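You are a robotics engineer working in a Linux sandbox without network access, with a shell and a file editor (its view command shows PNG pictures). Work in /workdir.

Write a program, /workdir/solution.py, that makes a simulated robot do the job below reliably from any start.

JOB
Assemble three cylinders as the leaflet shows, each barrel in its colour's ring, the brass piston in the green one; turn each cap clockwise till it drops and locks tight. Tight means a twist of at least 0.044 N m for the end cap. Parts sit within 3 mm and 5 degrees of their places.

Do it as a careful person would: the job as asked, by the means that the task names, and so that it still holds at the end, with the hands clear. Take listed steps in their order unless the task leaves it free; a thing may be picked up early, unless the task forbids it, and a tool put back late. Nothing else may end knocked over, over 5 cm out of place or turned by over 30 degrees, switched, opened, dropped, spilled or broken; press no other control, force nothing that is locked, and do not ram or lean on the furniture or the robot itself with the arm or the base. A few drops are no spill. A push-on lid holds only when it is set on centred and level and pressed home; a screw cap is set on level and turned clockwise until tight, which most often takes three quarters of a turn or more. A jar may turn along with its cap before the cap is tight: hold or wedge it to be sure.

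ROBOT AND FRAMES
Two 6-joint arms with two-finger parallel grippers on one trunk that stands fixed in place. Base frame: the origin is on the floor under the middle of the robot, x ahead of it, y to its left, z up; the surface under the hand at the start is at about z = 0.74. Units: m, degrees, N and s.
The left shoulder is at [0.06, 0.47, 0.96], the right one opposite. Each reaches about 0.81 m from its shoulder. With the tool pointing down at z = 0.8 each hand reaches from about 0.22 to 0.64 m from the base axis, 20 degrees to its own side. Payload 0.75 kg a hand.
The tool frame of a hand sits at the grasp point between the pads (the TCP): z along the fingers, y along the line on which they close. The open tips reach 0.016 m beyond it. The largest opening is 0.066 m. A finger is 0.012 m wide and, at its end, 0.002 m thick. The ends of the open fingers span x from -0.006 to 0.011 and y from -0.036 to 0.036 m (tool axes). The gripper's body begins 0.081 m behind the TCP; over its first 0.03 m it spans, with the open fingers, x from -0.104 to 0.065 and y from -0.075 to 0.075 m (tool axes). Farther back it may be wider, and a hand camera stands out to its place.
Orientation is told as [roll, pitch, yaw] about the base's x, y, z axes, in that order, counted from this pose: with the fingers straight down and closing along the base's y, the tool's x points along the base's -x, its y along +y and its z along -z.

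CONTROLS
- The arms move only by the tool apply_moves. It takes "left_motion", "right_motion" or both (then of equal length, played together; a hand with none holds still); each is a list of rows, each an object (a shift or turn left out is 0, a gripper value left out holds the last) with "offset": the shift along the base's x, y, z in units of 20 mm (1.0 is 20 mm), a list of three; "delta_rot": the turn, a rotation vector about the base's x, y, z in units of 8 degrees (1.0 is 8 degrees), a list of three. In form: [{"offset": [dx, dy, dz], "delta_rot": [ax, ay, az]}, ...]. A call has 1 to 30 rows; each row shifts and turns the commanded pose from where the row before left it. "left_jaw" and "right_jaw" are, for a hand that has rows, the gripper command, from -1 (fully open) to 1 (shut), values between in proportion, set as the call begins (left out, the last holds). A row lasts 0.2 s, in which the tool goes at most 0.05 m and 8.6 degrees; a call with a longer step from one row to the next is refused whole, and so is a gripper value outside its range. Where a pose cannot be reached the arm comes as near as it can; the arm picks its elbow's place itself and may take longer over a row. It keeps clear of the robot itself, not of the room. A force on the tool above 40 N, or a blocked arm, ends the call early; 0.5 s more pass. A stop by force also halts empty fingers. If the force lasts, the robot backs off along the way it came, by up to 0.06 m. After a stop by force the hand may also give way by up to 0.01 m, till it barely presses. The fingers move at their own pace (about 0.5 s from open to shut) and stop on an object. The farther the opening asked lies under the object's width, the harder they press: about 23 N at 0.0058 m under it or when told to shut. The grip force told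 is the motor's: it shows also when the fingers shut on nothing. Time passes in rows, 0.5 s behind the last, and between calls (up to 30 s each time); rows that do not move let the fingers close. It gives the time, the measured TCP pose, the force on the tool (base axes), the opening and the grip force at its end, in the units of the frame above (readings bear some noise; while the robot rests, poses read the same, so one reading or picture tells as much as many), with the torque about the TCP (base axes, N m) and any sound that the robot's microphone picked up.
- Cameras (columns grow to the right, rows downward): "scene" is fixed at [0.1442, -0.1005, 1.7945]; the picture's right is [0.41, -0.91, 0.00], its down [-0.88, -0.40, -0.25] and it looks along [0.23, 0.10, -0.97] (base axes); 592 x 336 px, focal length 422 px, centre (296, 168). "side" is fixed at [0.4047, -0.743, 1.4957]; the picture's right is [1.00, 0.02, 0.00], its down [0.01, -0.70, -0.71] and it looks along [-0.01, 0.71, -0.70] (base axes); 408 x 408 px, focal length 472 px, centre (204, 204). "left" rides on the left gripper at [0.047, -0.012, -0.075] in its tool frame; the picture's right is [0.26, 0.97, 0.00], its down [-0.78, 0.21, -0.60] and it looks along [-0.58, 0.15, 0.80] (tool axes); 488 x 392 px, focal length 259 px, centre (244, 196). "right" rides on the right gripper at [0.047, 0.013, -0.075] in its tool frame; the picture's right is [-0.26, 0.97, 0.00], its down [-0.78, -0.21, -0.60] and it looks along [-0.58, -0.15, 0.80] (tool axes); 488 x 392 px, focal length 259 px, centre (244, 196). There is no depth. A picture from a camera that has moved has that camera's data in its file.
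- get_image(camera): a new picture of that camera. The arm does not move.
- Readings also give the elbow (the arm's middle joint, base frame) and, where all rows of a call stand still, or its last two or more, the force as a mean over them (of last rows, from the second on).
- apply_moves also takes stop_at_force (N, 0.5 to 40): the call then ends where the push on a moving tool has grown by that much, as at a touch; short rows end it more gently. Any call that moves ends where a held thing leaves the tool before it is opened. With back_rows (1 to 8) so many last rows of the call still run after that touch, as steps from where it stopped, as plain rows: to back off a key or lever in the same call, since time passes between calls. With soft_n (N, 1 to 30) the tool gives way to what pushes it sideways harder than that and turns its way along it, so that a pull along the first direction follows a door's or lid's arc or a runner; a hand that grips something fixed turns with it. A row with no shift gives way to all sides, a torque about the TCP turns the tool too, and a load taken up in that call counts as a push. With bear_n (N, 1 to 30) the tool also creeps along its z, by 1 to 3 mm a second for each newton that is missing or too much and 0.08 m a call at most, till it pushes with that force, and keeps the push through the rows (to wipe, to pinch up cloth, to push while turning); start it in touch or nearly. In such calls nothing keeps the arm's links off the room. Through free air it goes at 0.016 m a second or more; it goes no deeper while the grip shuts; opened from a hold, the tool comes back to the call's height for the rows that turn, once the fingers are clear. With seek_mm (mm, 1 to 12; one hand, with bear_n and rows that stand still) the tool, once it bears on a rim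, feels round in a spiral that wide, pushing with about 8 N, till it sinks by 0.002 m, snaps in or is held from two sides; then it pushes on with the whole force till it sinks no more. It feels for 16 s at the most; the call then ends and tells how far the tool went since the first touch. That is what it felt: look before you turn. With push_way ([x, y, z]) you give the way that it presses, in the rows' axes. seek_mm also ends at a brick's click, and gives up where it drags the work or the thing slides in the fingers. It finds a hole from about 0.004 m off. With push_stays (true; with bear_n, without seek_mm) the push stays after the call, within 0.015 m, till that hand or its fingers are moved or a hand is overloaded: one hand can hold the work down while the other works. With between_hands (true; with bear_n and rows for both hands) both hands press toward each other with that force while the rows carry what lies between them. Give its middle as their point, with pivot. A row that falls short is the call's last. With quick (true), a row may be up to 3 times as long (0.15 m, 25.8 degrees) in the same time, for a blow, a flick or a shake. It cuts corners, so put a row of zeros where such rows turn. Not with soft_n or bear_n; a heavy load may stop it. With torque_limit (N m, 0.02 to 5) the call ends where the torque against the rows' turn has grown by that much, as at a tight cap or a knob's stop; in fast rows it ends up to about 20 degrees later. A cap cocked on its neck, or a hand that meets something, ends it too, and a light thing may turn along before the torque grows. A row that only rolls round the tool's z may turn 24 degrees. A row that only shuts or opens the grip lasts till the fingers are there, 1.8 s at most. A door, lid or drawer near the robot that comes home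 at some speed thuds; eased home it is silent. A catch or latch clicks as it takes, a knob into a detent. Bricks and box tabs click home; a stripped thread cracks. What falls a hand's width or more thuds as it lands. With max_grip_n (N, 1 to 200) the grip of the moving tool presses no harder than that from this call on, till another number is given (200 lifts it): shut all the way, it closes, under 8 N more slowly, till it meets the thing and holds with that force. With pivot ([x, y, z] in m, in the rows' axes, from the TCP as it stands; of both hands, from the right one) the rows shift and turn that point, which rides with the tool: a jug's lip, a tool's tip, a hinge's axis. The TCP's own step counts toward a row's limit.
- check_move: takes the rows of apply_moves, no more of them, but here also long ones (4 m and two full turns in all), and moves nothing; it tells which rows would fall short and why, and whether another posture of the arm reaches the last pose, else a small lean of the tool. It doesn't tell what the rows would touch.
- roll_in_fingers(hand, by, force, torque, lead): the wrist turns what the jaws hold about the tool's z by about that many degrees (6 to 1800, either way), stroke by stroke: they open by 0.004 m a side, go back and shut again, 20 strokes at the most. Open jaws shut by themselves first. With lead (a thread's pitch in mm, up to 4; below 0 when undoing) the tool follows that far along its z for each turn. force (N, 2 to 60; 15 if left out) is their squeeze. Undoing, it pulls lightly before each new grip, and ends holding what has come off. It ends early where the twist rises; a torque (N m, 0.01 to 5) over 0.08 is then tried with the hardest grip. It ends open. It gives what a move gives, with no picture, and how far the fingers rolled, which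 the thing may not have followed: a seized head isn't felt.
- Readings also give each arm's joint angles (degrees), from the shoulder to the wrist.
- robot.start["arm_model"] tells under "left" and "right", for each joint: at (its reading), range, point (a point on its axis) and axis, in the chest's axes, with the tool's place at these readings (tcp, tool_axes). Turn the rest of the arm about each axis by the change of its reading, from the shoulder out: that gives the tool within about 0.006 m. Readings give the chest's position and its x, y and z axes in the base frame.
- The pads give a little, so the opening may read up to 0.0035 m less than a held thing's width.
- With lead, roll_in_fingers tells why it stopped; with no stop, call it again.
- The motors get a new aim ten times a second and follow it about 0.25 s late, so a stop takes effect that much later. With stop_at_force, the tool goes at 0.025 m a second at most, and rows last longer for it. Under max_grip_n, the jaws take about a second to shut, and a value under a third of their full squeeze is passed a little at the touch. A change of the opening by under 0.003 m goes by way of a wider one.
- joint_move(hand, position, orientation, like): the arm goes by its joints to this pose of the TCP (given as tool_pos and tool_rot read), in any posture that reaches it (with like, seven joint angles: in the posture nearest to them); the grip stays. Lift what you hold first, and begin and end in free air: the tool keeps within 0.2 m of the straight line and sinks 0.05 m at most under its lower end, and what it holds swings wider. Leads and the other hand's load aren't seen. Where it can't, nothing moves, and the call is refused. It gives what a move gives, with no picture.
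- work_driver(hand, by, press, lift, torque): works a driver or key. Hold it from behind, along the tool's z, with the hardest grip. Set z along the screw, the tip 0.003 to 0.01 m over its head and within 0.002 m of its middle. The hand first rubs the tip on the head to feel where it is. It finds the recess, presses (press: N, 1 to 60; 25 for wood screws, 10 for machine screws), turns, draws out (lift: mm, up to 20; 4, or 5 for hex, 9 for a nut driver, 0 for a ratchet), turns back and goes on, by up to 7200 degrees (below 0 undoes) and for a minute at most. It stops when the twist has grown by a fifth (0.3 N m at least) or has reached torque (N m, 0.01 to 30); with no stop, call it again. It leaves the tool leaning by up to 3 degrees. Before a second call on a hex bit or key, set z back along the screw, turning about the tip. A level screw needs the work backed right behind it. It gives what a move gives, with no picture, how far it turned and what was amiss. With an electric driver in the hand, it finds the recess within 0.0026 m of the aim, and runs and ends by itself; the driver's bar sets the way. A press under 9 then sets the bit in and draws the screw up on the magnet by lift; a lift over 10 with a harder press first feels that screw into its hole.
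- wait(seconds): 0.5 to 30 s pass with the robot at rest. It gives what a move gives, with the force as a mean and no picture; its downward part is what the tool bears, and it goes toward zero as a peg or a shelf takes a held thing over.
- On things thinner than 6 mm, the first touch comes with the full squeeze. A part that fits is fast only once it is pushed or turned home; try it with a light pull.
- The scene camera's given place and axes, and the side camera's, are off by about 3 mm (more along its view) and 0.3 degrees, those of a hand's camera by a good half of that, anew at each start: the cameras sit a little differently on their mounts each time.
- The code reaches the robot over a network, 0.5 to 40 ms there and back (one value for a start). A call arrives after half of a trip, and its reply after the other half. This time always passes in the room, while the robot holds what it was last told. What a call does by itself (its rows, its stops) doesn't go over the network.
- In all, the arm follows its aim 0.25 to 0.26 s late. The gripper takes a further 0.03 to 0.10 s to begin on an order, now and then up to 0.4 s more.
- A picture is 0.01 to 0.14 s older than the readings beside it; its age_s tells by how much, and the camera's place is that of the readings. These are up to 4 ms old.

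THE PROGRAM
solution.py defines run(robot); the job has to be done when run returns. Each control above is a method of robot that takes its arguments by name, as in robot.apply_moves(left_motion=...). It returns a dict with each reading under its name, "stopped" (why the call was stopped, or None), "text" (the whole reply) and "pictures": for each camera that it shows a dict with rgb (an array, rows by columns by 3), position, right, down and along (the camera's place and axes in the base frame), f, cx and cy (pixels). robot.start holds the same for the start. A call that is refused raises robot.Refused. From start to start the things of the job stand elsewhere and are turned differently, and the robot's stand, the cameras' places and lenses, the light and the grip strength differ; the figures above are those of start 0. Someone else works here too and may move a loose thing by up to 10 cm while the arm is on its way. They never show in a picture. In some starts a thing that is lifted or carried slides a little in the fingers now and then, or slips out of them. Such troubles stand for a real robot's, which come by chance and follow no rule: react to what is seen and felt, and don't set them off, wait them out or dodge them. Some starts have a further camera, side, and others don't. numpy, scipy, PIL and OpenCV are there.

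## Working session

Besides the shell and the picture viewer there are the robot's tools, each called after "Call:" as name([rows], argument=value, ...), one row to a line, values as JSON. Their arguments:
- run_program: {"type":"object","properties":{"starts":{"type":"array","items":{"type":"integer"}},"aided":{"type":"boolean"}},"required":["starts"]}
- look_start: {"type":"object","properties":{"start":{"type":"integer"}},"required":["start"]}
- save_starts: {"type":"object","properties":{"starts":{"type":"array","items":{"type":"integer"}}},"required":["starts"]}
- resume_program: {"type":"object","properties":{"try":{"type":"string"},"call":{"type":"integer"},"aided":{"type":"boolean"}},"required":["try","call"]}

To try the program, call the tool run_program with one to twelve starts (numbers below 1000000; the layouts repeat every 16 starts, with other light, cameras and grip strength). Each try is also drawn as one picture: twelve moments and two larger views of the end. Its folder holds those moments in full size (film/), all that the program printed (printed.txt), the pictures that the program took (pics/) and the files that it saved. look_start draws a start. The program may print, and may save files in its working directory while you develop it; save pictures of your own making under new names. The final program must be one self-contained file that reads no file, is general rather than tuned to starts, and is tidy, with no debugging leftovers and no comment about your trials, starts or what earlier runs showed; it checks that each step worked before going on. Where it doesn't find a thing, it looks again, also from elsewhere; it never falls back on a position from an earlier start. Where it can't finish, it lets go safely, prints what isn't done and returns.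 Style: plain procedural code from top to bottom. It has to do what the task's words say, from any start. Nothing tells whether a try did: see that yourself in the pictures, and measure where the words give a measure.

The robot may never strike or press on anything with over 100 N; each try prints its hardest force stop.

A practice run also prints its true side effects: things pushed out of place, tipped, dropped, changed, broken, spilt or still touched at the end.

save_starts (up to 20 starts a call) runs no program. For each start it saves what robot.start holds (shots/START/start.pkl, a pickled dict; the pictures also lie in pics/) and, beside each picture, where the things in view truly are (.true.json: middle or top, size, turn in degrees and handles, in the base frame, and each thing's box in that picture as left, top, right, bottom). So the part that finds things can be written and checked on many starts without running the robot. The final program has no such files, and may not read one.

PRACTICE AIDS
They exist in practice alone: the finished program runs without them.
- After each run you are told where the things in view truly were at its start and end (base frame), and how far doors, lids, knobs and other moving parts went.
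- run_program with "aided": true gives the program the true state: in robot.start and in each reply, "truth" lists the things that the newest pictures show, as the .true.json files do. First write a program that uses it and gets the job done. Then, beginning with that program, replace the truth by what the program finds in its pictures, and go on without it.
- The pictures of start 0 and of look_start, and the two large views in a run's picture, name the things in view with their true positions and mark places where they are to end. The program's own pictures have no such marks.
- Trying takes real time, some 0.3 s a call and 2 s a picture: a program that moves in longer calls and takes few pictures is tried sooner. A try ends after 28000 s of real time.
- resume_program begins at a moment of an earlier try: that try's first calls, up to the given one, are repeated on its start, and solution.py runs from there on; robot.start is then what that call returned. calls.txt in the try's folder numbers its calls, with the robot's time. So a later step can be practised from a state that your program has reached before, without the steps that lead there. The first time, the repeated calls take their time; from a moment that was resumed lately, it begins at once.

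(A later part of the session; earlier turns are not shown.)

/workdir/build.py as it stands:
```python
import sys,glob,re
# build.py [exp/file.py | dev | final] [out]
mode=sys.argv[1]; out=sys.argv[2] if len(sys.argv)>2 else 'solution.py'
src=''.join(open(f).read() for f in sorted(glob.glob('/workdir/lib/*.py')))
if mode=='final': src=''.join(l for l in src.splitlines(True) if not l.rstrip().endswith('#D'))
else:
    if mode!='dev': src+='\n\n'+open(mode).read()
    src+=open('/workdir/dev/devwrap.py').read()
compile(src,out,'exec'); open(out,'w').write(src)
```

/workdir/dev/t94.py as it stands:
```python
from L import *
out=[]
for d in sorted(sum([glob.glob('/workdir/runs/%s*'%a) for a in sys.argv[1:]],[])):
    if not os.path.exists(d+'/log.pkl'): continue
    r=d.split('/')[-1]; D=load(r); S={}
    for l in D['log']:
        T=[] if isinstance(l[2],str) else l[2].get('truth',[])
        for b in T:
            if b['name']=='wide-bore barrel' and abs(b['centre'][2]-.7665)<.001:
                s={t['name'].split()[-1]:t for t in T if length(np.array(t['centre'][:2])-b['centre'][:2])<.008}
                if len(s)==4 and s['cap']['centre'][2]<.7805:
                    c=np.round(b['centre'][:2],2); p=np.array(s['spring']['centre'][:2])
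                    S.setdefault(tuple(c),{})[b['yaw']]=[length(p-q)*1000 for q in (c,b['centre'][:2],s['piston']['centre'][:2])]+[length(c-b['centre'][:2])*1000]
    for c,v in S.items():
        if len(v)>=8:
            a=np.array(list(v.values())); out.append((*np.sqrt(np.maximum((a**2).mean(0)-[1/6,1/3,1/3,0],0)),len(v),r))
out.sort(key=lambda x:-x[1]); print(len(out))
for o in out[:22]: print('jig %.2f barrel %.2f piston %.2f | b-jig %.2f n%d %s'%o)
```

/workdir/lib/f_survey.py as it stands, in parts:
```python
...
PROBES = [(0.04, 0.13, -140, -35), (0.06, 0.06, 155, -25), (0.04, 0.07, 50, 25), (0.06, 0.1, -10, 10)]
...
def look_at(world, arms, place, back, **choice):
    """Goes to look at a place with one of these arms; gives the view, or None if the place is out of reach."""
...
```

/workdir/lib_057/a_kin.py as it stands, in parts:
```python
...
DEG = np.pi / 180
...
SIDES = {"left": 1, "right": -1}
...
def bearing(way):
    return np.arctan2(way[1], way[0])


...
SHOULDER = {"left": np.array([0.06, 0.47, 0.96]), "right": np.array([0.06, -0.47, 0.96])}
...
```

```bash
cd /workdir; dev/e <<'EOF'
sub('f','''def survey(world):''','''def probe_jig(world, arm):
    """Looks at the jig from unlike postures, till the arm's errors are known well; gives the views."""
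    side, views = SIDES[arm["hand"]], []
    for turn in (0, -40, 40):
        for shift, back, yaw, tilt in PROBES:
            place = world["jig"][:3, 3] + (0, shift * side, 0)
            yaws = bearing(place - SHOULDER[arm["hand"]]) + side * (yaw + turn + np.arange(-20, 21, 10)) * DEG
            views.append(look_at(world, [arm], place, back, yaws=yaws, best_tilt=tilt * DEG))
        if is_calibrated(arm):
            return views
    raise RuntimeError(f"the {arm['hand']} camera does not make out the jig")


def survey(world):''')
sub('f','''    for arm, (shift, back, yaw, tilt) in itertools.product(world["arms"][::-1], PROBES):
        side = SIDES[arm["hand"]]
        place = world["jig"][:3, 3] + (0, shift * side, 0)
        yaws = bearing(place - SHOULDER[arm["hand"]]) + side * (yaw + np.arange(-20, 21, 10)) * DEG
        views.append(look_at(world, [arm], place, back, yaws=yaws, best_tilt=tilt * DEG))
''','''    for arm in world["arms"][::-1]:
        views += probe_jig(world, arm)
''')
sub('f','''    rough = len(arm["sightings"]) < 5
''','''    rough = not is_calibrated(arm)
''')
sub('f','''def sight_jig(world, view):''','''def is_calibrated(arm):
    return len(arm["sightings"]) >= 5


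def sight_jig(world, view):''')
EOF
cd dev; python3 t68.py 061; python3 t93.py 061; python3 t94.py 061; python3 t94.py 059; python3 t96.py 061; python3 t96.py 060; grep -h -A3 "lower.*T<cap" ../runs/061_start4{13,19,20,22}/dbg.txt | grep -v "jig\|--\|slides\|held\|stroke" | cut -c1-170
```

```text
pre 22 [(0.0, 2), (1.0, 7), (1.4, 8), (2.0, 3), (2.2, 2)] tool mean [ 0.3  -0.28] sd [0.96 0.98]
post 22 [(0.0, 1), (1.0, 6), (1.4, 4), (2.0, 4), (2.2, 5), (2.8, 1), (3.2, 1)] tool mean [0.45 0.37] sd [1.22 1.22]
end 22 [(0.0, 1), (1.0, 10), (1.4, 7), (2.0, 3), (2.2, 1)] tool mean [0.02 0.14] sd [1.   0.92]
bpost 22 [(0.0, 16), (1.0, 5), (1.4, 1)] tool mean [-0.21 -0.05] sd [0.38 0.36]
bend 22 [(0.0, 16), (1.0, 6)] tool mean [0.06 0.03] sd [0.42 0.3 ]
corr pre/post -0.004778090613531951 |post| |end| -0.07854831956037275
height [(8, 1), (10, 7), (11, 6), (12, 7), (13, 1)] tilt [(2, 2), (3, 3), (4, 9), (5, 3), (6, 2), (7, 2), (8, 1)]
0 2 1.4999999999999736 1.618033988749896
3 4 1.6286003139054077 2.135199657884717
5 6 2.024483498974479 1.9981409569829076
7 30 1.3874258867227585 2.490711984999862
(0, 'nudge', 28, 25) 6 tilt 4.2 [1.0, 1.0, 1.0, 1.0]
(0, 'nudge', 28, 28) 4 tilt 5.0 [0.0]
(0, 'set', 26, 25) 2 tilt 2.0 [0.0]
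(0, 'set', 26, 26) 1 tilt 3.0 [1.4]
(0, 'set', 27, 25) 11 tilt 1.4 [0.0, 1.0, 1.0, 1.4, 1.4, 2.2]
(0, 'set', 28, 25) 12 tilt 1.5 [0.0, 0.0, 0.0, 0.0, 1.0, 1.0, 1.4, 1.4]
(0, 'set', 29, 25) 1 tilt 1.0 [0.0]
(0, 'set', 29, 28) 6 tilt 2.2 [0.0, 0.0, 1.0]
(0, 'set', 31, 28) 1 tilt 1.0 [0.0]
20
jig 2.37 barrel 2.40 piston 1.65 | b-jig 0.65 n19 061_start412
jig 2.19 barrel 2.01 piston 1.97 | b-jig 0.67 n18 061_start417
jig 1.81 barrel 1.58 piston 1.86 | b-jig 0.71 n18 061_start412
jig 1.76 barrel 1.51 piston 1.05 | b-jig 0.61 n16 061_start415
jig 0.91 barrel 1.45 piston 1.55 | b-jig 0.90 n16 061_start411
jig 1.99 barrel 1.43 piston 1.08 | b-jig 0.87 n8 061_start416
jig 1.68 barrel 1.42 piston 1.77 | b-jig 0.73 n17 061_start419
jig 1.20 barrel 1.39 piston 1.86 | b-jig 0.67 n18 061_start414
jig 1.54 barrel 1.23 piston 1.18 | b-jig 0.83 n19 061_start413
jig 1.08 barrel 1.22 piston 1.53 | b-jig 0.78 n18 061_start422
jig 1.53 barrel 1.16 piston 0.99 | b-jig 0.90 n16 061_start418
jig 1.43 barrel 1.11 piston 1.58 | b-jig 0.88 n18 061_start415
jig 1.09 barrel 0.96 piston 0.72 | b-jig 0.45 n20 061_start411
jig 0.85 barrel 0.91 piston 0.94 | b-jig 0.85 n18 061_start417
jig 1.00 barrel 0.89 piston 0.00 | b-jig 0.42 n17 061_start420
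jig 0.82 barrel 0.85 piston 0.53 | b-jig 0.58 n18 061_start413
jig 1.00 barrel 0.78 piston 0.68 | b-jig 0.73 n19 061_start420
jig 0.58 barrel 0.71 piston 0.00 | b-jig 0.67 n18 061_start418
jig 0.75 barrel 0.71 piston 1.00 | b-jig 0.82 n18 061_start419
jig 0.82 barrel 0.68 piston 0.19 | b-jig 0.61 n19 061_start414
24
jig 2.74 barrel 2.73 piston 1.70 | b-jig 0.82 n18 059_start409
jig 2.61 barrel 2.62 piston 1.76 | b-jig 0.47 n9 059_start400
jig 1.93 barrel 1.81 piston 1.25 | b-jig 0.41 n18 059_start406
jig 1.83 barrel 1.80 piston 1.53 | b-jig 0.41 n18 059_start403
jig 1.56 barrel 1.76 piston 1.56 | b-jig 0.53 n18 059_start407
jig 1.97 barrel 1.68 piston 1.62 | b-jig 0.61 n19 059_start403
jig 1.05 barrel 1.60 piston 1.86 | b-jig 0.85 n18 059_start401
jig 1.10 barrel 1.31 piston 1.71 | b-jig 0.56 n16 059_start410
jig 1.41 barrel 1.31 piston 1.20 | b-jig 0.88 n18 059_start404
jig 0.98 barrel 1.09 piston 1.80 | b-jig 0.42 n17 059_start409
jig 0.88 barrel 1.04 piston 1.44 | b-jig 0.69 n17 059_start408
jig 1.20 barrel 0.94 piston 1.13 | b-jig 0.53 n18 059_start400
jig 0.94 barrel 0.82 piston 1.36 | b-jig 0.24 n17 059_start405
jig 0.78 barrel 0.82 piston 1.62 | b-jig 0.88 n18 059_start407
jig 1.19 barrel 0.78 piston 1.24 | b-jig 0.80 n17 059_start306
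jig 0.73 barrel 0.78 piston 0.00 | b-jig 0.84 n17 059_start402
jig 0.94 barrel 0.71 piston 0.00 | b-jig 0.58 n18 059_start402
jig 0.82 barrel 0.62 piston 0.67 | b-jig 0.33 n18 059_start410
jig 0.98 barrel 0.61 piston 0.00 | b-jig 0.64 n17 059_start406
jig 1.03 barrel 0.56 piston 0.78 | b-jig 0.77 n17 059_start405
jig 0.81 barrel 0.37 piston 0.56 | b-jig 0.59 n17 059_start306
jig 0.36 barrel 0.37 piston 1.12 | b-jig 0.42 n17 059_start401
turn r,t | tilt0 tilt1 | off before r,t | off end | ztrue zbelieved | believed off before
[-0.17  0.58  1.28  1.53 -0.44  0.01  0.25 -0.17 -1.33 -1.56 -0.35 -0.02]
[0.72 0.43 0.77 1.01 1.09 0.72 0.62 0.52 0.88 0.94 1.03 0.49]
[0.81 0.63] 0.5773206431326943
turn r,t | tilt0 tilt1 | off before r,t | off end | ztrue zbelieved | believed off before
[-0.07  0.27  0.45  0.89 -0.01 -0.05  0.08 -0.03 -2.73 -3.24 -0.15 -0.01]
[0.62 0.29 0.59 0.92 0.67 0.46 0.48 0.41 0.7  0.71 0.71 0.68]
[0.65 0.77] 0.4791653987714277
[524]   lower 40 [ 0.97 -0.38  2.63] 15 T<cap 471,49,783 y164 t1>
[531]   cap 0.88 [ 1.03  1.48  2.59  3.55 -3.51  0.  ] T<cap 471,51,782 y164 t5> T<barrel 470,50,766 y-124 t0>
[663]   lower 25 [ 0.8  -1.19  3.27] 15 T<cap 471,-31,783 y88 t1>
[669]   cap 0.81 [-0.44 -0.7   2.72 -1.04 -2.71 -0.  ] T<cap 471,-30,782 y88 t4> T<barrel 471,-30,766 y45 t0>
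[779]   lower 27 [ 0.48 -0.61  2.25] 15 T<cap 470,-111,782 y-62 t1>
[785]   cap 0.80 [ 0.04 -0.5  -0.04  0.97 -0.17 -0.  ] T<cap 470,-110,779 y-62 t0> T<barrel 470,-110,766 y-107 t0>
[577]   lower 31 [-0.11 -0.55  1.51] 15 T<cap 420,0,781 y52 t1>
[583]   cap 0.82 [-0.19  0.06 -0.38 -0.05 -0.29 -0.  ] T<cap 420,-1,779 y53 t0> T<barrel 420,-1,766 y127 t0>
[687]   lower 24 [1.57 0.09 2.99] 15 T<cap 421,-80,783 y-10 t0>
[715]   lower 21 [ 0.34 -0.02  2.47] 15 T<cap 420,-80,782 y-12 t0>
[721]   cap 0.71 [-0.08 -0.33  0.31 -0.33  0.7   0.  ] T<cap 420,-80,779 y-9 t0> T<barrel 420,-80,766 y66 t0>
[808]   lower 24 [1.45 0.13 2.89] 15 T<cap 421,-159,783 y-59 t3>
[814]   cap 0.77 [ 0.42  1.55  2.81  4.54 -0.39  0.  ] T<cap 421,-159,782 y-59 t5> T<barrel 421,-160,766 y134 t0>
[519]   lower 44 [0.23 1.32 1.42] 13 T<cap 470,100,782 y-165 t3>
[526]   cap 0.74 [ 0.43  0.8   2.92  2.14 -2.88  0.  ] T<cap 470,100,782 y-164 t4> T<barrel 470,100,766 y148 t0>
[646]   lower 31 [ 1.96 -0.23  2.11] 15 T<cap 471,19,782 y-94 t2>
[681]   lower 31 [-0.15 -0.46  3.09] 15 T<cap 470,19,783 y-94 t2>
[688]   cap 0.82 [-1.4   0.21  2.47 -2.33  3.61  0.  ] T<cap 469,19,782 y-93 t4> T<barrel 470,19,766 y-16 t0>
[807]   lower 27 [-0.1   0.59  1.62] 15 T<cap 470,-60,781 y-107 t1>
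[813]   cap 0.85 [-0.09  0.26  0.08 -0.39  0.12 -0.  ] T<cap 470,-60,779 y-107 t0> T<barrel 470,-60,766 y90 t0>
[498]   lower 35 [0.69 0.86 1.19] 15 T<cap 471,1,781 y123 t1>
[504]   cap 0.72 [-0.28  0.23 -0.36  0.18  0.11  0.  ] T<cap 470,0,779 y121 t0> T<barrel 470,0,766 y-166 t0>
[604]   lower 26 [0.55 0.5  3.4 ] 15 T<cap 472,-79,783 y-91 t1>
[610]   cap 0.76 [ 2.66  0.71  3.51  3.21 -3.29  0.  ] T<cap 472,-79,782 y-91 t5> T<barrel 470,-80,766 y164 t0>
[714]   lower 31 [ 0.4  -0.6   1.62] 15 T<cap 470,-80,780 y-124 t4>
[720]   cap 0.80 [-0.47  0.15  0.51  0.03  0.81 -0.  ] T<cap 470,-80,779 y-124 t0> T<barrel 470,-80,766 y166 t0>
[808]   lower 23 [0.61 1.3  2.22] 15 T<cap 471,-159,783 y-57 t2>
[814]   cap 0.73 [ 0.1   1.23  2.29  4.41  2.51 -0.  ] T<cap 470,-159,782 y-57 t4> T<barrel 470,-160,766 y-104 t0>
```

```bash
cd /workdir; awk -F'[][]' '$2>=555 && $2<=770' runs/061_start422/dbg.txt | grep -v "jig\|slides" | cut -c1-220; grep -h LOCKED runs/0[4-6]*/dbg.txt | python3 -c "
import sys,re,collections
C=collections.Counter()
for l in sys.stdin:
    y=re.findall(r' y(-?\d+)',l)
    if len(y)==2: C[(int(y[0])-int(y[1])+30)%120-30]+=1
print(sorted(C.items()))"
```

```text
[555]   cap 0.87 [-0.75  0.31 -0.45  0.47  0.59 -0.  ] T<cap 470,0,779 y-42 t0> T<barrel 470,0,766 y76 t0>
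[555]  LOCKED yellow T<cap 470,0,779 y-42 t0> T<barrel 470,0,766 y76 t0>
[555] STEP cap green
[557]   examine cap 0.78 [1.13 0.54 1.47] lean 0.68 T<cap 324,-173,764 y-101 t0>
[557]   lug error -53.00
[557]  plan cap [ 327.44 -166.49  761.34] right tilt 10.00 yaw 60.00 cost 1.38 True
[560]   examine cap 0.87 [-0.59 -0.6  -1.88] lean 0.69 T<cap 324,-173,764 y-101 t0>
[562]   examine cap 0.86 [-0.07 -0.12 -0.33] lean 0.53 T<cap 324,-173,764 y-101 t0>
[568]   at grip [-0.86  0.28 -0.52 -0.11  0.06  0.71]
[569]   closed 38.40
[571]   held 0.78 [-0.24 -0.06 -0.26 -0.6  -0.48  0.11] lean 0.92 T<cap 322,-174,794 y-101 t2>
[574]   held 0.77 [-0.11 -0.04 -0.45 -1.04 -0.5   0.19] lean 0.89 T<cap 467,-83,799 y-92 t1>
[574]   axis 0.81 [ 0.73 -0.52 -0.06]
[576]   held 0.77 [-0.04 -0.02 -0.61 -1.23 -0.39  0.23] lean 0.71 T<cap 469,-82,789 y-92 t1>
[576]   axis 0.80 [ 0.18  0.48 -0.19]
[604]   lower 26 [0.55 0.5  3.4 ] 15 T<cap 472,-79,783 y-91 t1>
[610]   cap 0.76 [ 2.66  0.71  3.51  3.21 -3.29  0.  ] T<cap 472,-79,782 y-91 t5> T<barrel 470,-80,766 y164 t0>
[620] NOTE n38
[625]   cap 0.75 [ 1.2   1.15  3.28  3.53 -3.83  0.  ] T<cap 471,-79,782 y-91 t5> T<barrel 470,-81,766 y164 t0>
[633] NOTE n39
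[638]   cap 0.76 [ 1.03  0.66  3.48  3.22 -3.13  0.  ] T<cap 471,-79,782 y-89 t5> T<barrel 470,-80,766 y166 t0>
[651] NOTE n39
[656]   cap 0.73 [ 0.51  1.35  2.73  5.64 -3.39  0.  ] T<cap 470,-79,782 y-87 t5> T<barrel 469,-80,766 y166 t0>
[656] NOTE again
[656]  plan cap [473.91 -72.2  777.99] right tilt 10.00 yaw 80.00 cost 0.05 True
[658]   examine cap 0.67 [0.15 0.22 0.84] lean 0.35 T<cap 470,-79,782 y-87 t5>
[660]   examine cap 0.58 [-0.11 -0.31  0.68] lean 0.88 T<cap 470,-79,782 y-87 t5>
[672]   at grip [ 0.26  0.41 -0.1  -0.3  -0.51  0.72]
[673]   closed 38.40
[675]   held 0.60 [-0.67 -0.15 -0.08  0.99 -2.93 -0.16] lean 3.47 T<cap 468,-80,807 y-88 t5>
[678]   held 0.63 [-0.69 -0.08  0.23  0.96 -2.89 -0.15] lean 0.51 T<cap 470,-82,800 y-124 t3>
[678]   axis 0.88 [-0.79  0.07 -0.39]
[680]   held 0.60 [-0.56 -0.17 -0.05  1.06 -2.7  -0.17] lean 0.29 T<cap 471,-81,791 y-124 t3>
[680]   axis 0.88 [ 0.01 -0.4   0.28]
[714]   lower 31 [ 0.4  -0.6   1.62] 15 T<cap 470,-80,780 y-124 t4>
[720]   cap 0.80 [-0.47  0.15  0.51  0.03  0.81 -0.  ] T<cap 470,-80,779 y-124 t0> T<barrel 470,-80,766 y166 t0>
[720]  stroke right [  0. 200.] 0.31
[744]   twist [ 0.02  0.02 -0.03  0.01  0.1   0.15  0.08  0.05  0.07] [-0.89  1.13  1.22] 22.00 T<cap 470,-79,779 y147 t0> T<barrel 470,-79,766 y122 t0>
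[764]   twist [0.13 0.11 0.11 0.1  0.11 0.05 0.08 0.12 0.13] [ 0.38 -0.21  1.45] 22.70 T<cap 470,-79,779 y56 t0> T<barrel 470,-79,766 y32 t0>
[768]   cap 0.79 [ 0.16 -0.02  0.12 -0.79 -0.41  0.  ] T<cap 470,-80,779 y56 t0> T<barrel 470,-80,766 y31 t0>
[768]  LOCKED green T<cap 470,-80,779 y56 t0> T<barrel 470,-80,766 y31 t0>
[768] STEP cap white
[770]   examine cap 0.83 [-1.93  0.31  0.12] lean 0.27 T<cap 312,-231,764 y-66 t0>
[770]   lug error 6.00
[770]  plan cap [ 313.36 -223.29  759.43] right tilt 0.00 yaw 180.00 cost 4.82 True
[(-21, 1), (-17, 1), (-15, 2), (-13, 1), (-12, 2), (-11, 2), (-8, 3), (-7, 6), (-6, 3), (-5, 4), (-4, 2), (-3, 10), (-2, 25), (-1, 21), (0, 21), (1, 26), (2, 30), (3, 14), (4, 12), (5, 5), (6, 5), (7, 5), (8, 5), (10, 2), (14, 2), (25, 1), (33, 1)]
```

```bash
cd /workdir; python3 build.py dev; cp -r lib lib_062
```

```text
(no output)
```

Call:
run_program(starts=[421,423,424,425,426,427,428,429,430,431,432,433], aided=true)

```text
start 421: the program ran to its end; ended at 979 s after 760 calls; force stops 0; side effects: none; picture: runs/062_start421/film.png
truly, at the start (base frame, m): wide-bore barrel middle [0.343, 0.224, 0.752], turned -179.0 degrees; large piston middle [0.312, 0.042, 0.751], turned -76.0 degrees; narrow-bore barrel middle [0.268, -0.063, 0.752], turned 143.0 degrees; small piston middle [0.349, -0.025, 0.751], turned 125.0 degrees; coil spring middle [0.247, -0.256, 0.748], turned 125.0 degrees; wide-bore barrel middle [0.288, 0.156, 0.752], turned 125.0 degrees; large piston middle [0.467, 0.199, 0.751], turned -134.0 degrees; coil spring middle [0.296, -0.28, 0.748], turned -106.0 degrees; end cap middle [0.377, -0.173, 0.764], turned -101.0 degrees; end cap middle [0.366, -0.23, 0.764], turned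 -66.0 degrees; end cap middle [0.355, -0.287, 0.764], turned -31.0 degrees; cap stand middle [0.366, -0.23, 0.752], turned -101.0 degrees; small parts tray middle [0.47, -0.225, 0.744], turned -90.0 degrees; red tape gun middle [0.409, 0.519, 0.769], turned 10.0 degrees; leaflet middle [0.703, 0.005, 0.873], turned -94.0 degrees
truly, at the end (base frame, m): wide-bore barrel middle [0.42, 0.1, 0.766], turned 86.0 degrees; large piston middle [0.42, -0.059, 0.767], turned 141.0 degrees; coil spring middle [0.419, 0.1, 0.769], turned 83.0 degrees; narrow-bore barrel middle [0.42, 0.02, 0.766], turned 118.0 degrees; small piston middle [0.419, 0.021, 0.767], turned 11.0 degrees; coil spring middle [0.42, 0.02, 0.769], turned -119.0 degrees; wide-bore barrel middle [0.42, -0.06, 0.766], turned 139.0 degrees; large piston middle [0.421, 0.1, 0.767], turned 61.0 degrees; coil spring middle [0.42, -0.059, 0.769], turned 63.0 degrees; end cap middle [0.42, 0.1, 0.779], turned -152.0 degrees; end cap middle [0.42, 0.02, 0.779], turned 9.0 degrees; end cap middle [0.42, -0.06, 0.779], turned 143.0 degrees; red tape gun middle [0.409, 0.519, 0.769], turned 10.0 degrees; black lead middle [0.328, -0.475, 0.743]; black plug middle [0.455, -0.451, 0.746], turned -90.0 degrees; black plug middle [0.455, -0.499, 0.746], turned -90.0 degrees
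truly, parts that move: brown carton right wall turns from 90 (shut) to 0 (open) degrees: 2 at the start, 2 to 2 on the way, 2 at the end
calls 760 real 609 cpu 58

start 423: the program ran to its end; ended at 930 s after 710 calls; force stops 0; side effects: none; picture: runs/062_start423/film.png
truly, at the start (base frame, m): wide-bore barrel middle [0.445, 0.066, 0.752], turned 87.0 degrees; large piston middle [0.193, -0.32, 0.751], turned -65.0 degrees; coil spring middle [0.261, -0.139, 0.748], turned 90.0 degrees; narrow-bore barrel middle [0.305, -0.033, 0.752], turned 53.0 degrees; small piston middle [0.42, -0.236, 0.751], turned 70.0 degrees; coil spring middle [0.473, -0.068, 0.748], turned -165.0 degrees; wide-bore barrel middle [0.306, 0.093, 0.752], turned 38.0 degrees; large piston middle [0.26, -0.227, 0.751], turned -28.0 degrees; coil spring middle [0.558, -0.381, 0.748], turned 85.0 degrees; end cap middle [0.271, -0.33, 0.764], turned -93.0 degrees; end cap middle [0.268, -0.388, 0.764], turned -58.0 degrees; end cap middle [0.265, -0.446, 0.764], turned -23.0 degrees; small parts tray middle [0.42, -0.375, 0.744], turned -90.0 degrees; cap stand middle [0.268, -0.388, 0.752], turned -93.0 degrees; leaflet middle [0.649, -0.101, 0.873], turned -107.0 degrees; black plug middle [0.405, -0.601, 0.746], turned -90.0 degrees
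truly, at the end (base frame, m): wide-bore barrel middle [0.369, -0.05, 0.766], turned -56.0 degrees; large piston middle [0.37, -0.21, 0.767], turned -153.0 degrees; coil spring middle [0.37, -0.048, 0.769], turned 21.0 degrees; narrow-bore barrel middle [0.369, -0.13, 0.766], turned -80.0 degrees; small piston middle [0.37, -0.13, 0.767], turned -47.0 degrees; coil spring middle [0.37, -0.13, 0.769], turned 56.0 degrees; wide-bore barrel middle [0.37, -0.21, 0.766], turned -94.0 degrees; large piston middle [0.37, -0.05, 0.767], turned -96.0 degrees; coil spring middle [0.37, -0.21, 0.769], turned -14.0 degrees; end cap middle [0.369, -0.13, 0.779], turned 162.0 degrees; end cap middle [0.369, -0.05, 0.779], turned -173.0 degrees; end cap middle [0.37, -0.21, 0.779], turned -89.0 degrees; red tape gun middle [0.359, 0.369, 0.769], turned 10.0 degrees; small parts tray middle [0.42, -0.375, 0.744], turned -90.0 degrees; cap stand middle [0.268, -0.388, 0.752], turned -93.0 degrees; black plug middle [0.405, -0.601, 0.746], turned -90.0 degrees
truly, parts that move: brown carton right top flap turns from 90 (shut) to 0 (open) degrees: -0 at the start, -0 to -0 on the way, -0 at the end; brown carton right wall turns from 90 (shut) to 0 (open) degrees: 2 at the start, 2 to 2 on the way, 2 at the end; brown carton right bottom flap turns from 90 (shut) to 0 (open) degrees: -0 at the start, -0 to -0 on the way, -0 at the end; brown carton back wall turns from 90 (shut) to 0 (open) degrees: 178 at the start, 178 to 178 on the way, 178 at the end
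calls 710 real 595 cpu 58

start 424: the program ran to its end; ended at 1069 s after 825 calls; force stops 0; side effects: none; picture: runs/062_start424/film.png
truly, at the start (base frame, m): wide-bore barrel middle [0.428, 0.194, 0.752], turned -62.0 degrees; large piston middle [0.569, -0.061, 0.751], turned -128.0 degrees; coil spring middle [0.371, -0.024, 0.748], turned -176.0 degrees; narrow-bore barrel middle [0.382, 0.034, 0.752], turned 59.0 degrees; small piston middle [0.589, -0.159, 0.751], turned 53.0 degrees; coil spring middle [0.501, -0.172, 0.748], turned -50.0 degrees; wide-bore barrel middle [0.409, -0.087, 0.752], turned 164.0 degrees; large piston middle [0.54, -0.162, 0.751], turned 165.0 degrees; coil spring middle [0.438, -0.326, 0.748], turned -55.0 degrees; end cap middle [0.311, -0.188, 0.764], turned -69.0 degrees; end cap middle [0.332, -0.242, 0.764], turned -34.0 degrees; end cap middle [0.352, -0.297, 0.764], turned 1.0 degrees; cap stand middle [0.332, -0.242, 0.752], turned -69.0 degrees; small parts tray middle [0.52, -0.275, 0.744], turned -90.0 degrees
truly, at the end (base frame, m): wide-bore barrel middle [0.471, 0.05, 0.766], turned -89.0 degrees; large piston middle [0.469, -0.11, 0.767], turned 100.0 degrees; narrow-bore barrel middle [0.47, -0.03, 0.766], turned -87.0 degrees; small piston middle [0.469, -0.03, 0.767], turned -75.0 degrees; coil spring middle [0.467, -0.11, 0.769], turned -159.0 degrees; wide-bore barrel middle [0.47, -0.111, 0.766], turned -2.0 degrees; large piston middle [0.47, 0.05, 0.767], turned 54.0 degrees; coil spring middle [0.469, -0.03, 0.769], turned -53.0 degrees; end cap middle [0.471, 0.05, 0.779], turned -86.0 degrees; end cap middle [0.47, -0.111, 0.779], turned 124.0 degrees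; end cap middle [0.47, -0.03, 0.779], turned -85.0 degrees; red tape gun middle [0.459, 0.469, 0.769], turned 10.0 degrees; black lead middle [0.378, -0.525, 0.743]; black plug middle [0.505, -0.501, 0.746], turned -90.0 degrees; black plug middle [0.505, -0.549, 0.746], turned -90.0 degrees; cap stand middle [0.331, -0.244, 0.752], turned -69.0 degrees
truly, parts that move: brown carton right wall turns from 90 (shut) to 0 (open) degrees: 2 at the start, 2 to 2 on the way, 2 at the end; brown carton right bottom flap turns from 90 (shut) to 0 (open) degrees: -0 at the start, -0 to -0 on the way, -0 at the end; brown carton back bottom flap turns from 90 (shut) to 0 (open) degrees: 0 at the start, 0 to 0 on the way, 0 at the end
calls 825 real 679 cpu 76

start 425: the program ran to its end; ended at 1249 s after 1021 calls; force stops 0; side effects: none; picture: runs/062_start425/film.png
truly, at the start (base frame, m): wide-bore barrel middle [0.598, 0.338, 0.752], turned -121.0 degrees; large piston middle [0.293, -0.039, 0.751], turned -56.0 degrees; coil spring middle [0.392, -0.13, 0.748], turned 160.0 degrees; narrow-bore barrel middle [0.36, -0.017, 0.752], turned -39.0 degrees; small piston middle [0.566, -0.073, 0.751], turned -62.0 degrees; coil spring middle [0.54, -0.029, 0.748], turned -175.0 degrees; wide-bore barrel middle [0.381, 0.094, 0.752], turned -7.0 degrees; large piston middle [0.449, -0.17, 0.754], turned -148.0 degrees; coil spring middle [0.59, -0.147, 0.748], turned 107.0 degrees; end cap middle [0.364, -0.19, 0.764], turned -114.0 degrees; end cap middle [0.341, -0.243, 0.764], turned -79.0 degrees; end cap middle [0.318, -0.297, 0.764], turned -44.0 degrees; cap stand middle [0.341, -0.243, 0.752], turned -114.0 degrees; red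 tape gun middle [0.459, 0.469, 0.769], turned 10.0 degrees; small parts tray middle [0.52, -0.275, 0.744], turned -90.0 degrees
truly, at the end (base frame, m): wide-bore barrel middle [0.47, 0.05, 0.766], turned 70.0 degrees; large piston middle [0.47, 0.051, 0.767], turned 171.0 degrees; coil spring middle [0.468, 0.052, 0.769], turned 155.0 degrees; narrow-bore barrel middle [0.47, -0.03, 0.766], turned -164.0 degrees; small piston middle [0.471, -0.03, 0.767], turned -166.0 degrees; coil spring middle [0.47, -0.109, 0.769], turned 67.0 degrees; wide-bore barrel middle [0.47, -0.11, 0.766], turned -168.0 degrees; large piston middle [0.469, -0.11, 0.767], turned 60.0 degrees; coil spring middle [0.47, -0.029, 0.769], turned 12.0 degrees; end cap middle [0.47, 0.05, 0.779], turned -31.0 degrees; end cap middle [0.47, -0.03, 0.779], turned 77.0 degrees; end cap middle [0.47, -0.11, 0.779], turned -173.0 degrees; red tape gun middle [0.459, 0.469, 0.769], turned 10.0 degrees; black lead middle [0.378, -0.525, 0.743]; black plug middle [0.505, -0.501, 0.746], turned -90.0 degrees; black plug middle [0.505, -0.549, 0.746], turned -90.0 degrees
truly, parts that move: brown carton right wall turns from 90 (shut) to 0 (open) degrees: 2 at the start, 2 to 2 on the way, 2 at the end; brown carton back bottom flap turns from 90 (shut) to 0 (open) degrees: 0 at the start, 0 to 0 on the way, 0 at the end; brown carton right bottom flap turns from 90 (shut) to 0 (open) degrees: -0 at the start, -0 to -0 on the way, -0 at the end; brown carton back wall turns from 90 (shut) to 0 (open) degrees: 178 at the start, 178 to 178 on the way, 178 at the end
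calls 1021 real 766 cpu 62

start 426: the program ran to its end; ended at 1065 s after 821 calls; force stops 0; side effects: none; picture: runs/062_start426/film.png
truly, at the start (base frame, m): wide-bore barrel middle [0.537, 0.06, 0.752], turned 130.0 degrees; large piston middle [0.415, -0.14, 0.751], turned 113.0 degrees; coil spring middle [0.589, -0.24, 0.748], turned 28.0 degrees; narrow-bore barrel middle [0.372, 0.158, 0.752], turned -30.0 degrees; small piston middle [0.327, -0.111, 0.751], turned -144.0 degrees; coil spring middle [0.691, -0.235, 0.748], turned 41.0 degrees; wide-bore barrel middle [0.316, -0.06, 0.752], turned -8.0 degrees; large piston middle [0.517, -0.163, 0.751], turned -164.0 degrees; coil spring middle [0.545, -0.082, 0.748], turned 59.0 degrees; end cap middle [0.364, -0.197, 0.764], turned -110.0 degrees; end cap middle [0.344, -0.251, 0.764], turned -75.0 degrees; end cap middle [0.324, -0.306, 0.764], turned -40.0 degrees; cap stand middle [0.344, -0.251, 0.752], turned -110.0 degrees; small parts tray middle [0.52, -0.275, 0.744], turned -90.0 degrees; leaflet middle [0.73, 0.042, 0.873], turned -87.0 degrees; red tape gun middle [0.459, 0.469, 0.769], turned 10.0 degrees
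truly, at the end (base frame, m): wide-bore barrel middle [0.47, 0.049, 0.766], turned -3.0 degrees; large piston middle [0.47, -0.11, 0.767], turned -15.0 degrees; coil spring middle [0.47, -0.029, 0.769], turned -71.0 degrees; narrow-bore barrel middle [0.47, -0.03, 0.766], turned 58.0 degrees; small piston middle [0.47, -0.03, 0.767], turned -178.0 degrees; coil spring middle [0.47, -0.108, 0.769], turned -16.0 degrees; wide-bore barrel middle [0.47, -0.11, 0.766], turned 128.0 degrees; large piston middle [0.471, 0.05, 0.767], turned 154.0 degrees; coil spring middle [0.47, 0.048, 0.769], turned -46.0 degrees; end cap middle [0.47, -0.11, 0.779], turned 132.0 degrees; end cap middle [0.47, -0.03, 0.779], turned -57.0 degrees; end cap middle [0.47, 0.049, 0.779], turned -118.0 degrees; red tape gun middle [0.459, 0.469, 0.769], turned 10.0 degrees; black lead middle [0.378, -0.525, 0.743]; black plug middle [0.505, -0.501, 0.746], turned -90.0 degrees; black plug middle [0.505, -0.549, 0.746], turned -90.0 degrees
truly, parts that move: brown carton back wall turns from 90 (shut) to 0 (open) degrees: 178 at the start, 178 to 178 on the way, 178 at the end; brown carton right bottom flap turns from 90 (shut) to 0 (open) degrees: -0 at the start, -0 to -0 on the way, -0 at the end; brown carton right wall turns from 90 (shut) to 0 (open) degrees: 2 at the start, 2 to 2 on the way, 2 at the end
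calls 821 real 672 cpu 61

start 427: the program ran to its end; ended at 1715 s after 1432 calls; force stops 0; side effects: none; picture: runs/062_start427/film.png
truly, at the start (base frame, m): wide-bore barrel middle [0.601, 0.026, 0.752], turned -43.0 degrees; large piston middle [0.364, 0.081, 0.751], turned -100.0 degrees; coil spring middle [0.479, -0.068, 0.748], turned -14.0 degrees; narrow-bore barrel middle [0.433, 0.115, 0.752], turned 66.0 degrees; small piston middle [0.68, -0.235, 0.751], turned 164.0 degrees; coil spring middle [0.584, 0.095, 0.748], turned -136.0 degrees; wide-bore barrel middle [0.598, 0.235, 0.752], turned -15.0 degrees; large piston middle [0.408, -0.043, 0.751], turned -13.0 degrees; coil spring middle [0.597, -0.042, 0.748], turned -123.0 degrees; end cap middle [0.426, -0.104, 0.764], turned -91.0 degrees; end cap middle [0.424, -0.162, 0.764], turned -56.0 degrees; end cap middle [0.423, -0.22, 0.764], turned -21.0 degrees; cap stand middle [0.424, -0.162, 0.752], turned -91.0 degrees; small parts tray middle [0.57, -0.175, 0.744], turned -90.0 degrees
truly, at the end (base frame, m): wide-bore barrel middle [0.521, 0.15, 0.766], turned -98.0 degrees; large piston middle [0.52, -0.009, 0.767], turned -52.0 degrees; coil spring middle [0.52, 0.07, 0.769], turned -127.0 degrees; narrow-bore barrel middle [0.52, 0.07, 0.766], turned 4.0 degrees; small piston middle [0.521, 0.07, 0.767], turned 48.0 degrees; coil spring middle [0.521, 0.149, 0.769], turned 66.0 degrees; wide-bore barrel middle [0.52, -0.009, 0.766], turned -157.0 degrees; large piston middle [0.521, 0.15, 0.767], turned -117.0 degrees; coil spring middle [0.521, -0.008, 0.769], turned 120.0 degrees; end cap middle [0.521, 0.15, 0.779], turned 147.0 degrees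; end cap middle [0.52, 0.07, 0.779], turned 126.0 degrees; end cap middle [0.52, -0.009, 0.779], turned 86.0 degrees; black lead middle [0.428, -0.425, 0.743]; blue lead middle [0.429, -0.575, 0.743]; red tape gun middle [0.509, 0.569, 0.769], turned 10.0 degrees; black plug middle [0.555, -0.449, 0.746], turned -90.0 degrees
calls 1432 real 1008 cpu 84

start 428: the program ran to its end; ended at 1180 s after 846 calls; force stops 0; side effects: none; picture: runs/062_start428/film.png
truly, at the start (base frame, m): wide-bore barrel middle [0.269, 0.268, 0.752], turned 118.0 degrees; large piston middle [0.25, -0.283, 0.751], turned -1.0 degrees; coil spring middle [0.326, -0.095, 0.748], turned -52.0 degrees; narrow-bore barrel middle [0.285, 0.101, 0.752], turned 163.0 degrees; small piston middle [0.544, -0.081, 0.751], turned -173.0 degrees; wide-bore barrel middle [0.512, -0.026, 0.752], turned 76.0 degrees; large piston middle [0.498, -0.14, 0.751], turned -143.0 degrees; coil spring middle [0.319, -0.138, 0.748], turned -176.0 degrees; end cap middle [0.334, -0.205, 0.764], turned -84.0 degrees; end cap middle [0.34, -0.262, 0.764], turned -49.0 degrees; end cap middle [0.346, -0.32, 0.764], turned -14.0 degrees; cap stand middle [0.34, -0.262, 0.752], turned -84.0 degrees; small parts tray middle [0.47, -0.275, 0.744], turned -90.0 degrees; red tape gun middle [0.409, 0.469, 0.769], turned 10.0 degrees; leaflet middle [0.722, -0.018, 0.873], turned -94.0 degrees
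truly, at the end (base frame, m): wide-bore barrel middle [0.421, 0.05, 0.766], turned 73.0 degrees; large piston middle [0.42, 0.051, 0.767], turned 129.0 degrees; narrow-bore barrel middle [0.42, -0.031, 0.766], turned 172.0 degrees; small piston middle [0.42, -0.031, 0.767], turned -80.0 degrees; wide-bore barrel middle [0.419, -0.11, 0.766], turned -39.0 degrees; large piston middle [0.419, -0.109, 0.767], turned 90.0 degrees; coil spring middle [0.42, 0.049, 0.769], turned -67.0 degrees; end cap middle [0.421, 0.05, 0.779], turned -165.0 degrees; end cap middle [0.419, -0.11, 0.779], turned -163.0 degrees; end cap middle [0.42, -0.031, 0.779], turned 48.0 degrees; red tape gun middle [0.409, 0.469, 0.769], turned 10.0 degrees; black plug middle [0.455, -0.501, 0.746], turned -90.0 degrees; black lead middle [0.328, -0.525, 0.743]; black plug middle [0.455, -0.549, 0.746], turned -90.0 degrees; cap stand middle [0.339, -0.263, 0.752], turned -84.0 degrees; small parts tray middle [0.47, -0.275, 0.744], turned -90.0 degrees
truly, parts that move: brown carton back wall turns from 90 (shut) to 0 (open) degrees: 178 at the start, 178 to 178 on the way, 178 at the end; brown carton back bottom flap turns from 90 (shut) to 0 (open) degrees: 0 at the start, 0 to 0 on the way, 0 at the end; brown carton right wall turns from 90 (shut) to 0 (open) degrees: 2 at the start, 2 to 2 on the way, 2 at the end; brown carton right top flap turns from 90 (shut) to 0 (open) degrees: -0 at the start, -0 to -0 on the way, -0 at the end
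calls 846 real 762 cpu 92

start 429: the program ran to its end; ended at 993 s after 780 calls; force stops 0; side effects: none; picture: runs/062_start429/film.png
truly, at the start (base frame, m): wide-bore barrel middle [0.36, 0.049, 0.752], turned 174.0 degrees; large piston middle [0.419, -0.09, 0.751], turned -153.0 degrees; coil spring middle [0.334, -0.228, 0.748], turned 120.0 degrees; narrow-bore barrel middle [0.556, 0.323, 0.752], turned 10.0 degrees; small piston middle [0.573, -0.01, 0.751], turned 113.0 degrees; coil spring middle [0.698, -0.237, 0.748], turned 75.0 degrees; wide-bore barrel middle [0.332, -0.114, 0.752], turned -168.0 degrees; large piston middle [0.545, -0.055, 0.751], turned 132.0 degrees; coil spring middle [0.607, -0.07, 0.748], turned -156.0 degrees; end cap middle [0.4, -0.221, 0.764], turned -93.0 degrees; end cap middle [0.398, -0.279, 0.764], turned -58.0 degrees; end cap middle [0.395, -0.337, 0.764], turned -23.0 degrees; cap stand middle [0.398, -0.279, 0.752], turned -93.0 degrees; small parts tray middle [0.52, -0.275, 0.744], turned -90.0 degrees
truly, at the end (base frame, m): wide-bore barrel middle [0.47, 0.05, 0.766], turned 101.0 degrees; large piston middle [0.47, -0.11, 0.767], turned 58.0 degrees; coil spring middle [0.469, 0.049, 0.769], turned -151.0 degrees; narrow-bore barrel middle [0.47, -0.03, 0.766], turned -41.0 degrees; small piston middle [0.47, -0.03, 0.767], turned 3.0 degrees; coil spring middle [0.471, -0.03, 0.769], turned 18.0 degrees; wide-bore barrel middle [0.47, -0.11, 0.766], turned 120.0 degrees; large piston middle [0.47, 0.051, 0.767], turned 0.0 degrees; coil spring middle [0.47, -0.11, 0.769], turned 86.0 degrees; end cap middle [0.47, 0.05, 0.779], turned -133.0 degrees; end cap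 middle [0.47, -0.03, 0.779], turned -42.0 degrees; end cap middle [0.47, -0.11, 0.779], turned -117.0 degrees; red tape gun middle [0.459, 0.469, 0.769], turned 10.0 degrees; black lead middle [0.378, -0.525, 0.743]; black plug middle [0.505, -0.501, 0.746], turned -90.0 degrees; cap stand middle [0.396, -0.279, 0.752], turned -92.0 degrees
truly, parts that move: brown carton right wall turns from 90 (shut) to 0 (open) degrees: 2 at the start, 2 to 2 on the way, 2 at the end; brown carton right bottom flap turns from 90 (shut) to 0 (open) degrees: -0 at the start, -0 to -0 on the way, -0 at the end; brown carton back bottom flap turns from 90 (shut) to 0 (open) degrees: 0 at the start, 0 to 0 on the way, 0 at the end; brown carton back wall turns from 90 (shut) to 0 (open) degrees: 178 at the start, 178 to 178 on the way, 178 at the end
calls 780 real 621 cpu 56

start 430: the program ran to its end; ended at 978 s after 744 calls; force stops 0; side effects: none; picture: runs/062_start430/film.png
truly, at the start (base frame, m): wide-bore barrel middle [0.477, 0.202, 0.752], turned 64.0 degrees; large piston middle [0.28, 0.051, 0.751], turned 146.0 degrees; coil spring middle [0.303, -0.291, 0.748], turned 162.0 degrees; narrow-bore barrel middle [0.491, 0.126, 0.752], turned -34.0 degrees; small piston middle [0.604, -0.254, 0.751], turned -156.0 degrees; coil spring middle [0.284, -0.002, 0.748], turned -43.0 degrees; wide-bore barrel middle [0.345, 0.023, 0.752], turned 33.0 degrees; large piston middle [0.471, -0.067, 0.751], turned 82.0 degrees; coil spring middle [0.581, -0.315, 0.748], turned -4.0 degrees; end cap middle [0.362, -0.127, 0.764], turned -121.0 degrees; end cap middle [0.332, -0.177, 0.764], turned -86.0 degrees; end cap middle [0.303, -0.227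, 0.764], turned -51.0 degrees; cap stand middle [0.332, -0.177, 0.752], turned -121.0 degrees; small parts tray middle [0.47, -0.225, 0.744], turned -90.0 degrees; leaflet middle [0.667, -0.011, 0.873], turned -94.0 degrees; black plug middle [0.455, -0.451, 0.746], turned -90.0 degrees
truly, at the end (base frame, m): wide-bore barrel middle [0.42, 0.1, 0.766], turned -101.0 degrees; large piston middle [0.42, 0.1, 0.767], turned 30.0 degrees; coil spring middle [0.42, 0.02, 0.769], turned -71.0 degrees; narrow-bore barrel middle [0.42, 0.02, 0.766], turned -177.0 degrees; small piston middle [0.42, 0.02, 0.767], turned 57.0 degrees; coil spring middle [0.422, 0.099, 0.769], turned 179.0 degrees; wide-bore barrel middle [0.42, -0.06, 0.766], turned -111.0 degrees; large piston middle [0.42, -0.059, 0.767], turned -40.0 degrees; coil spring middle [0.42, -0.06, 0.769], turned -111.0 degrees; end cap middle [0.42, 0.1, 0.779], turned 140.0 degrees; end cap middle [0.42, 0.02, 0.779], turned -50.0 degrees; end cap middle [0.42, -0.06, 0.779], turned 125.0 degrees; red tape gun middle [0.409, 0.519, 0.769], turned 10.0 degrees; black lead middle [0.328, -0.475, 0.743]; black plug middle [0.455, -0.451, 0.746], turned -90.0 degrees; black plug middle [0.455, -0.499, 0.746], turned -90.0 degrees
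calls 744 real 630 cpu 59

start 431: the program ran to its end; ended at 999 s after 747 calls; force stops 0; side effects: none; picture: runs/062_start431/film.png
truly, at the start (base frame, m): wide-bore barrel middle [0.57, 0.069, 0.752], turned -6.0 degrees; large piston middle [0.38, -0.104, 0.751], turned 11.0 degrees; coil spring middle [0.571, -0.153, 0.748], turned -126.0 degrees; narrow-bore barrel middle [0.41, -0.166, 0.752], turned -135.0 degrees; small piston middle [0.612, -0.396, 0.751], turned -16.0 degrees; coil spring middle [0.352, -0.037, 0.748], turned 47.0 degrees; wide-bore barrel middle [0.416, 0.126, 0.752], turned 161.0 degrees; large piston middle [0.394, 0.027, 0.751], turned -177.0 degrees; coil spring middle [0.286, -0.142, 0.748], turned 44.0 degrees; end cap middle [0.403, -0.28, 0.764], turned -88.0 degrees; end cap middle [0.405, -0.338, 0.764], turned -53.0 degrees; end cap middle [0.407, -0.396, 0.764], turned -18.0 degrees; cap stand middle [0.405, -0.338, 0.752], turned -88.0 degrees; small parts tray middle [0.52, -0.325, 0.744], turned -90.0 degrees; red tape gun middle [0.459, 0.419, 0.769], turned 10.0 degrees
truly, at the end (base frame, m): wide-bore barrel middle [0.47, 0.0, 0.766], turned -71.0 degrees; large piston middle [0.469, -0.001, 0.767], turned -160.0 degrees; narrow-bore barrel middle [0.47, -0.08, 0.766], turned 23.0 degrees; small piston middle [0.47, -0.079, 0.767], turned -106.0 degrees; coil spring middle [0.47, -0.079, 0.769], turned -114.0 degrees; wide-bore barrel middle [0.47, -0.16, 0.766], turned 94.0 degrees; large piston middle [0.47, -0.159, 0.767], turned 14.0 degrees; coil spring middle [0.47, -0.002, 0.769], turned -139.0 degrees; end cap middle [0.47, -0.08, 0.779], turned -102.0 degrees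; end cap middle [0.47, -0.16, 0.779], turned -138.0 degrees; end cap middle [0.47, 0.0, 0.779], turned 46.0 degrees; red tape gun middle [0.459, 0.419, 0.769], turned 10.0 degrees; cap stand middle [0.406, -0.338, 0.752], turned -88.0 degrees; black lead middle [0.378, -0.575, 0.743]; black plug middle [0.505, -0.551, 0.746], turned -90.0 degrees; small parts tray middle [0.52, -0.325, 0.744], turned -90.0 degrees
truly, parts that move: brown carton right bottom flap turns from 90 (shut) to 0 (open) degrees: -0 at the start, -0 to -0 on the way, -0 at the end; brown carton right wall turns from 90 (shut) to 0 (open) degrees: 2 at the start, 2 to 2 on the way, 2 at the end; brown carton back bottom flap turns from 90 (shut) to 0 (open) degrees: 0 at the start, 0 to 0 on the way, 0 at the end; brown carton back wall turns from 90 (shut) to 0 (open) degrees: 178 at the start, 178 to 178 on the way, 178 at the end
calls 747 real 669 cpu 84

start 432: the program ran to its end; ended at 1082 s after 825 calls; force stops 0; side effects: none; picture: runs/062_start432/film.png
truly, at the start (base frame, m): wide-bore barrel middle [0.414, 0.263, 0.752], turned 66.0 degrees; large piston middle [0.331, -0.089, 0.751], turned -131.0 degrees; coil spring middle [0.522, -0.215, 0.748], turned 28.0 degrees; narrow-bore barrel middle [0.373, 0.155, 0.752], turned 6.0 degrees; small piston middle [0.389, -0.115, 0.751], turned -68.0 degrees; coil spring middle [0.65, -0.359, 0.748], turned 99.0 degrees; wide-bore barrel middle [0.388, 0.06, 0.752], turned 67.0 degrees; large piston middle [0.544, -0.128, 0.751], turned 85.0 degrees; coil spring middle [0.563, -0.186, 0.748], turned -47.0 degrees; end cap middle [0.398, -0.223, 0.764], turned -102.0 degrees; end cap middle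 [0.386, -0.28, 0.764], turned -67.0 degrees; end cap middle [0.374, -0.337, 0.764], turned -32.0 degrees; red tape gun middle [0.459, 0.419, 0.769], turned 10.0 degrees; cap stand middle [0.386, -0.28, 0.752], turned -102.0 degrees
truly, at the end (base frame, m): wide-bore barrel middle [0.47, 0.0, 0.766], turned 91.0 degrees; large piston middle [0.471, 0.001, 0.767], turned 17.0 degrees; coil spring middle [0.469, -0.079, 0.769], turned -97.0 degrees; narrow-bore barrel middle [0.47, -0.08, 0.766], turned 19.0 degrees; small piston middle [0.469, -0.079, 0.767], turned 170.0 degrees; coil spring middle [0.469, -0.161, 0.769], turned -19.0 degrees; wide-bore barrel middle [0.469, -0.16, 0.766], turned -99.0 degrees; large piston middle [0.469, -0.161, 0.767], turned -26.0 degrees; end cap middle [0.47, -0.08, 0.779], turned -98.0 degrees; end cap middle [0.47, 0.0, 0.779], turned -25.0 degrees; end cap middle [0.469, -0.16, 0.779], turned 145.0 degrees; red tape gun middle [0.459, 0.419, 0.769], turned 10.0 degrees; black lead middle [0.378, -0.575, 0.743]; cap stand middle [0.385, -0.28, 0.752], turned -102.0 degrees; black plug middle [0.505, -0.551, 0.746], turned -90.0 degrees; small parts tray middle [0.52, -0.325, 0.744], turned -90.0 degrees
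truly, parts that move: brown carton right wall turns from 90 (shut) to 0 (open) degrees: 2 at the start, 2 to 2 on the way, 2 at the end; brown carton back bottom flap turns from 90 (shut) to 0 (open) degrees: 0 at the start, 0 to 0 on the way, 0 at the end; brown carton right bottom flap turns from 90 (shut) to 0 (open) degrees: -0 at the start, -0 to -0 on the way, -0 at the end; brown carton back wall turns from 90 (shut) to 0 (open) degrees: 178 at the start, 178 to 178 on the way, 178 at the end
calls 825 real 697 cpu 59

start 433: the program ran to its end; ended at 1146 s after 837 calls; force stops 0; side effects: none; picture: runs/062_start433/film.png
truly, at the start (base frame, m): wide-bore barrel middle [0.451, -0.089, 0.752], turned -165.0 degrees; large piston middle [0.382, -0.148, 0.751], turned 88.0 degrees; narrow-bore barrel middle [0.381, 0.039, 0.752], turned -120.0 degrees; small piston middle [0.734, -0.235, 0.751], turned 76.0 degrees; coil spring middle [0.5, -0.217, 0.75], turned -150.0 degrees; wide-bore barrel middle [0.42, 0.206, 0.752], turned 21.0 degrees; large piston middle [0.439, 0.032, 0.751], turned 10.0 degrees; coil spring middle [0.363, -0.276, 0.748], turned -123.0 degrees; end cap middle [0.433, -0.232, 0.764], turned -91.0 degrees; end cap middle [0.432, -0.29, 0.764], turned -56.0 degrees; end cap middle [0.431, -0.348, 0.764], turned -21.0 degrees; cap stand middle [0.432, -0.29, 0.752], turned -91.0 degrees; small parts tray middle [0.57, -0.325, 0.744], turned -90.0 degrees
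truly, at the end (base frame, m): wide-bore barrel middle [0.52, 0.0, 0.766], turned -156.0 degrees; large piston middle [0.52, -0.159, 0.767], turned -113.0 degrees; narrow-bore barrel middle [0.52, -0.081, 0.766], turned 103.0 degrees; small piston middle [0.52, -0.081, 0.767], turned -74.0 degrees; coil spring middle [0.522, -0.159, 0.769], turned 77.0 degrees; wide-bore barrel middle [0.52, -0.16, 0.766], turned 80.0 degrees; large piston middle [0.519, 0.0, 0.767], turned -38.0 degrees; coil spring middle [0.519, -0.001, 0.769], turned 42.0 degrees; end cap middle [0.52, -0.16, 0.779], turned 64.0 degrees; end cap middle [0.52, -0.081, 0.779], turned -30.0 degrees; end cap middle [0.52, 0.0, 0.779], turned -147.0 degrees; red tape gun middle [0.509, 0.419, 0.769], turned 10.0 degrees; black lead middle [0.428, -0.575, 0.743]; cap stand middle [0.432, -0.29, 0.752], turned -90.0 degrees; black plug middle [0.555, -0.551, 0.746], turned -90.0 degrees; small parts tray middle [0.57, -0.325, 0.744], turned -90.0 degrees
truly, parts that move: brown carton right bottom flap turns from 90 (shut) to 0 (open) degrees: -0 at the start, -0 to -0 on the way, -0 at the end; brown carton back bottom flap turns from 90 (shut) to 0 (open) degrees: 0 at the start, 0 to 0 on the way, 0 at the end; brown carton right wall turns from 90 (shut) to 0 (open) degrees: 2 at the start, 2 to 2 on the way, 2 at the end
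calls 837 real 711 cpu 77
```

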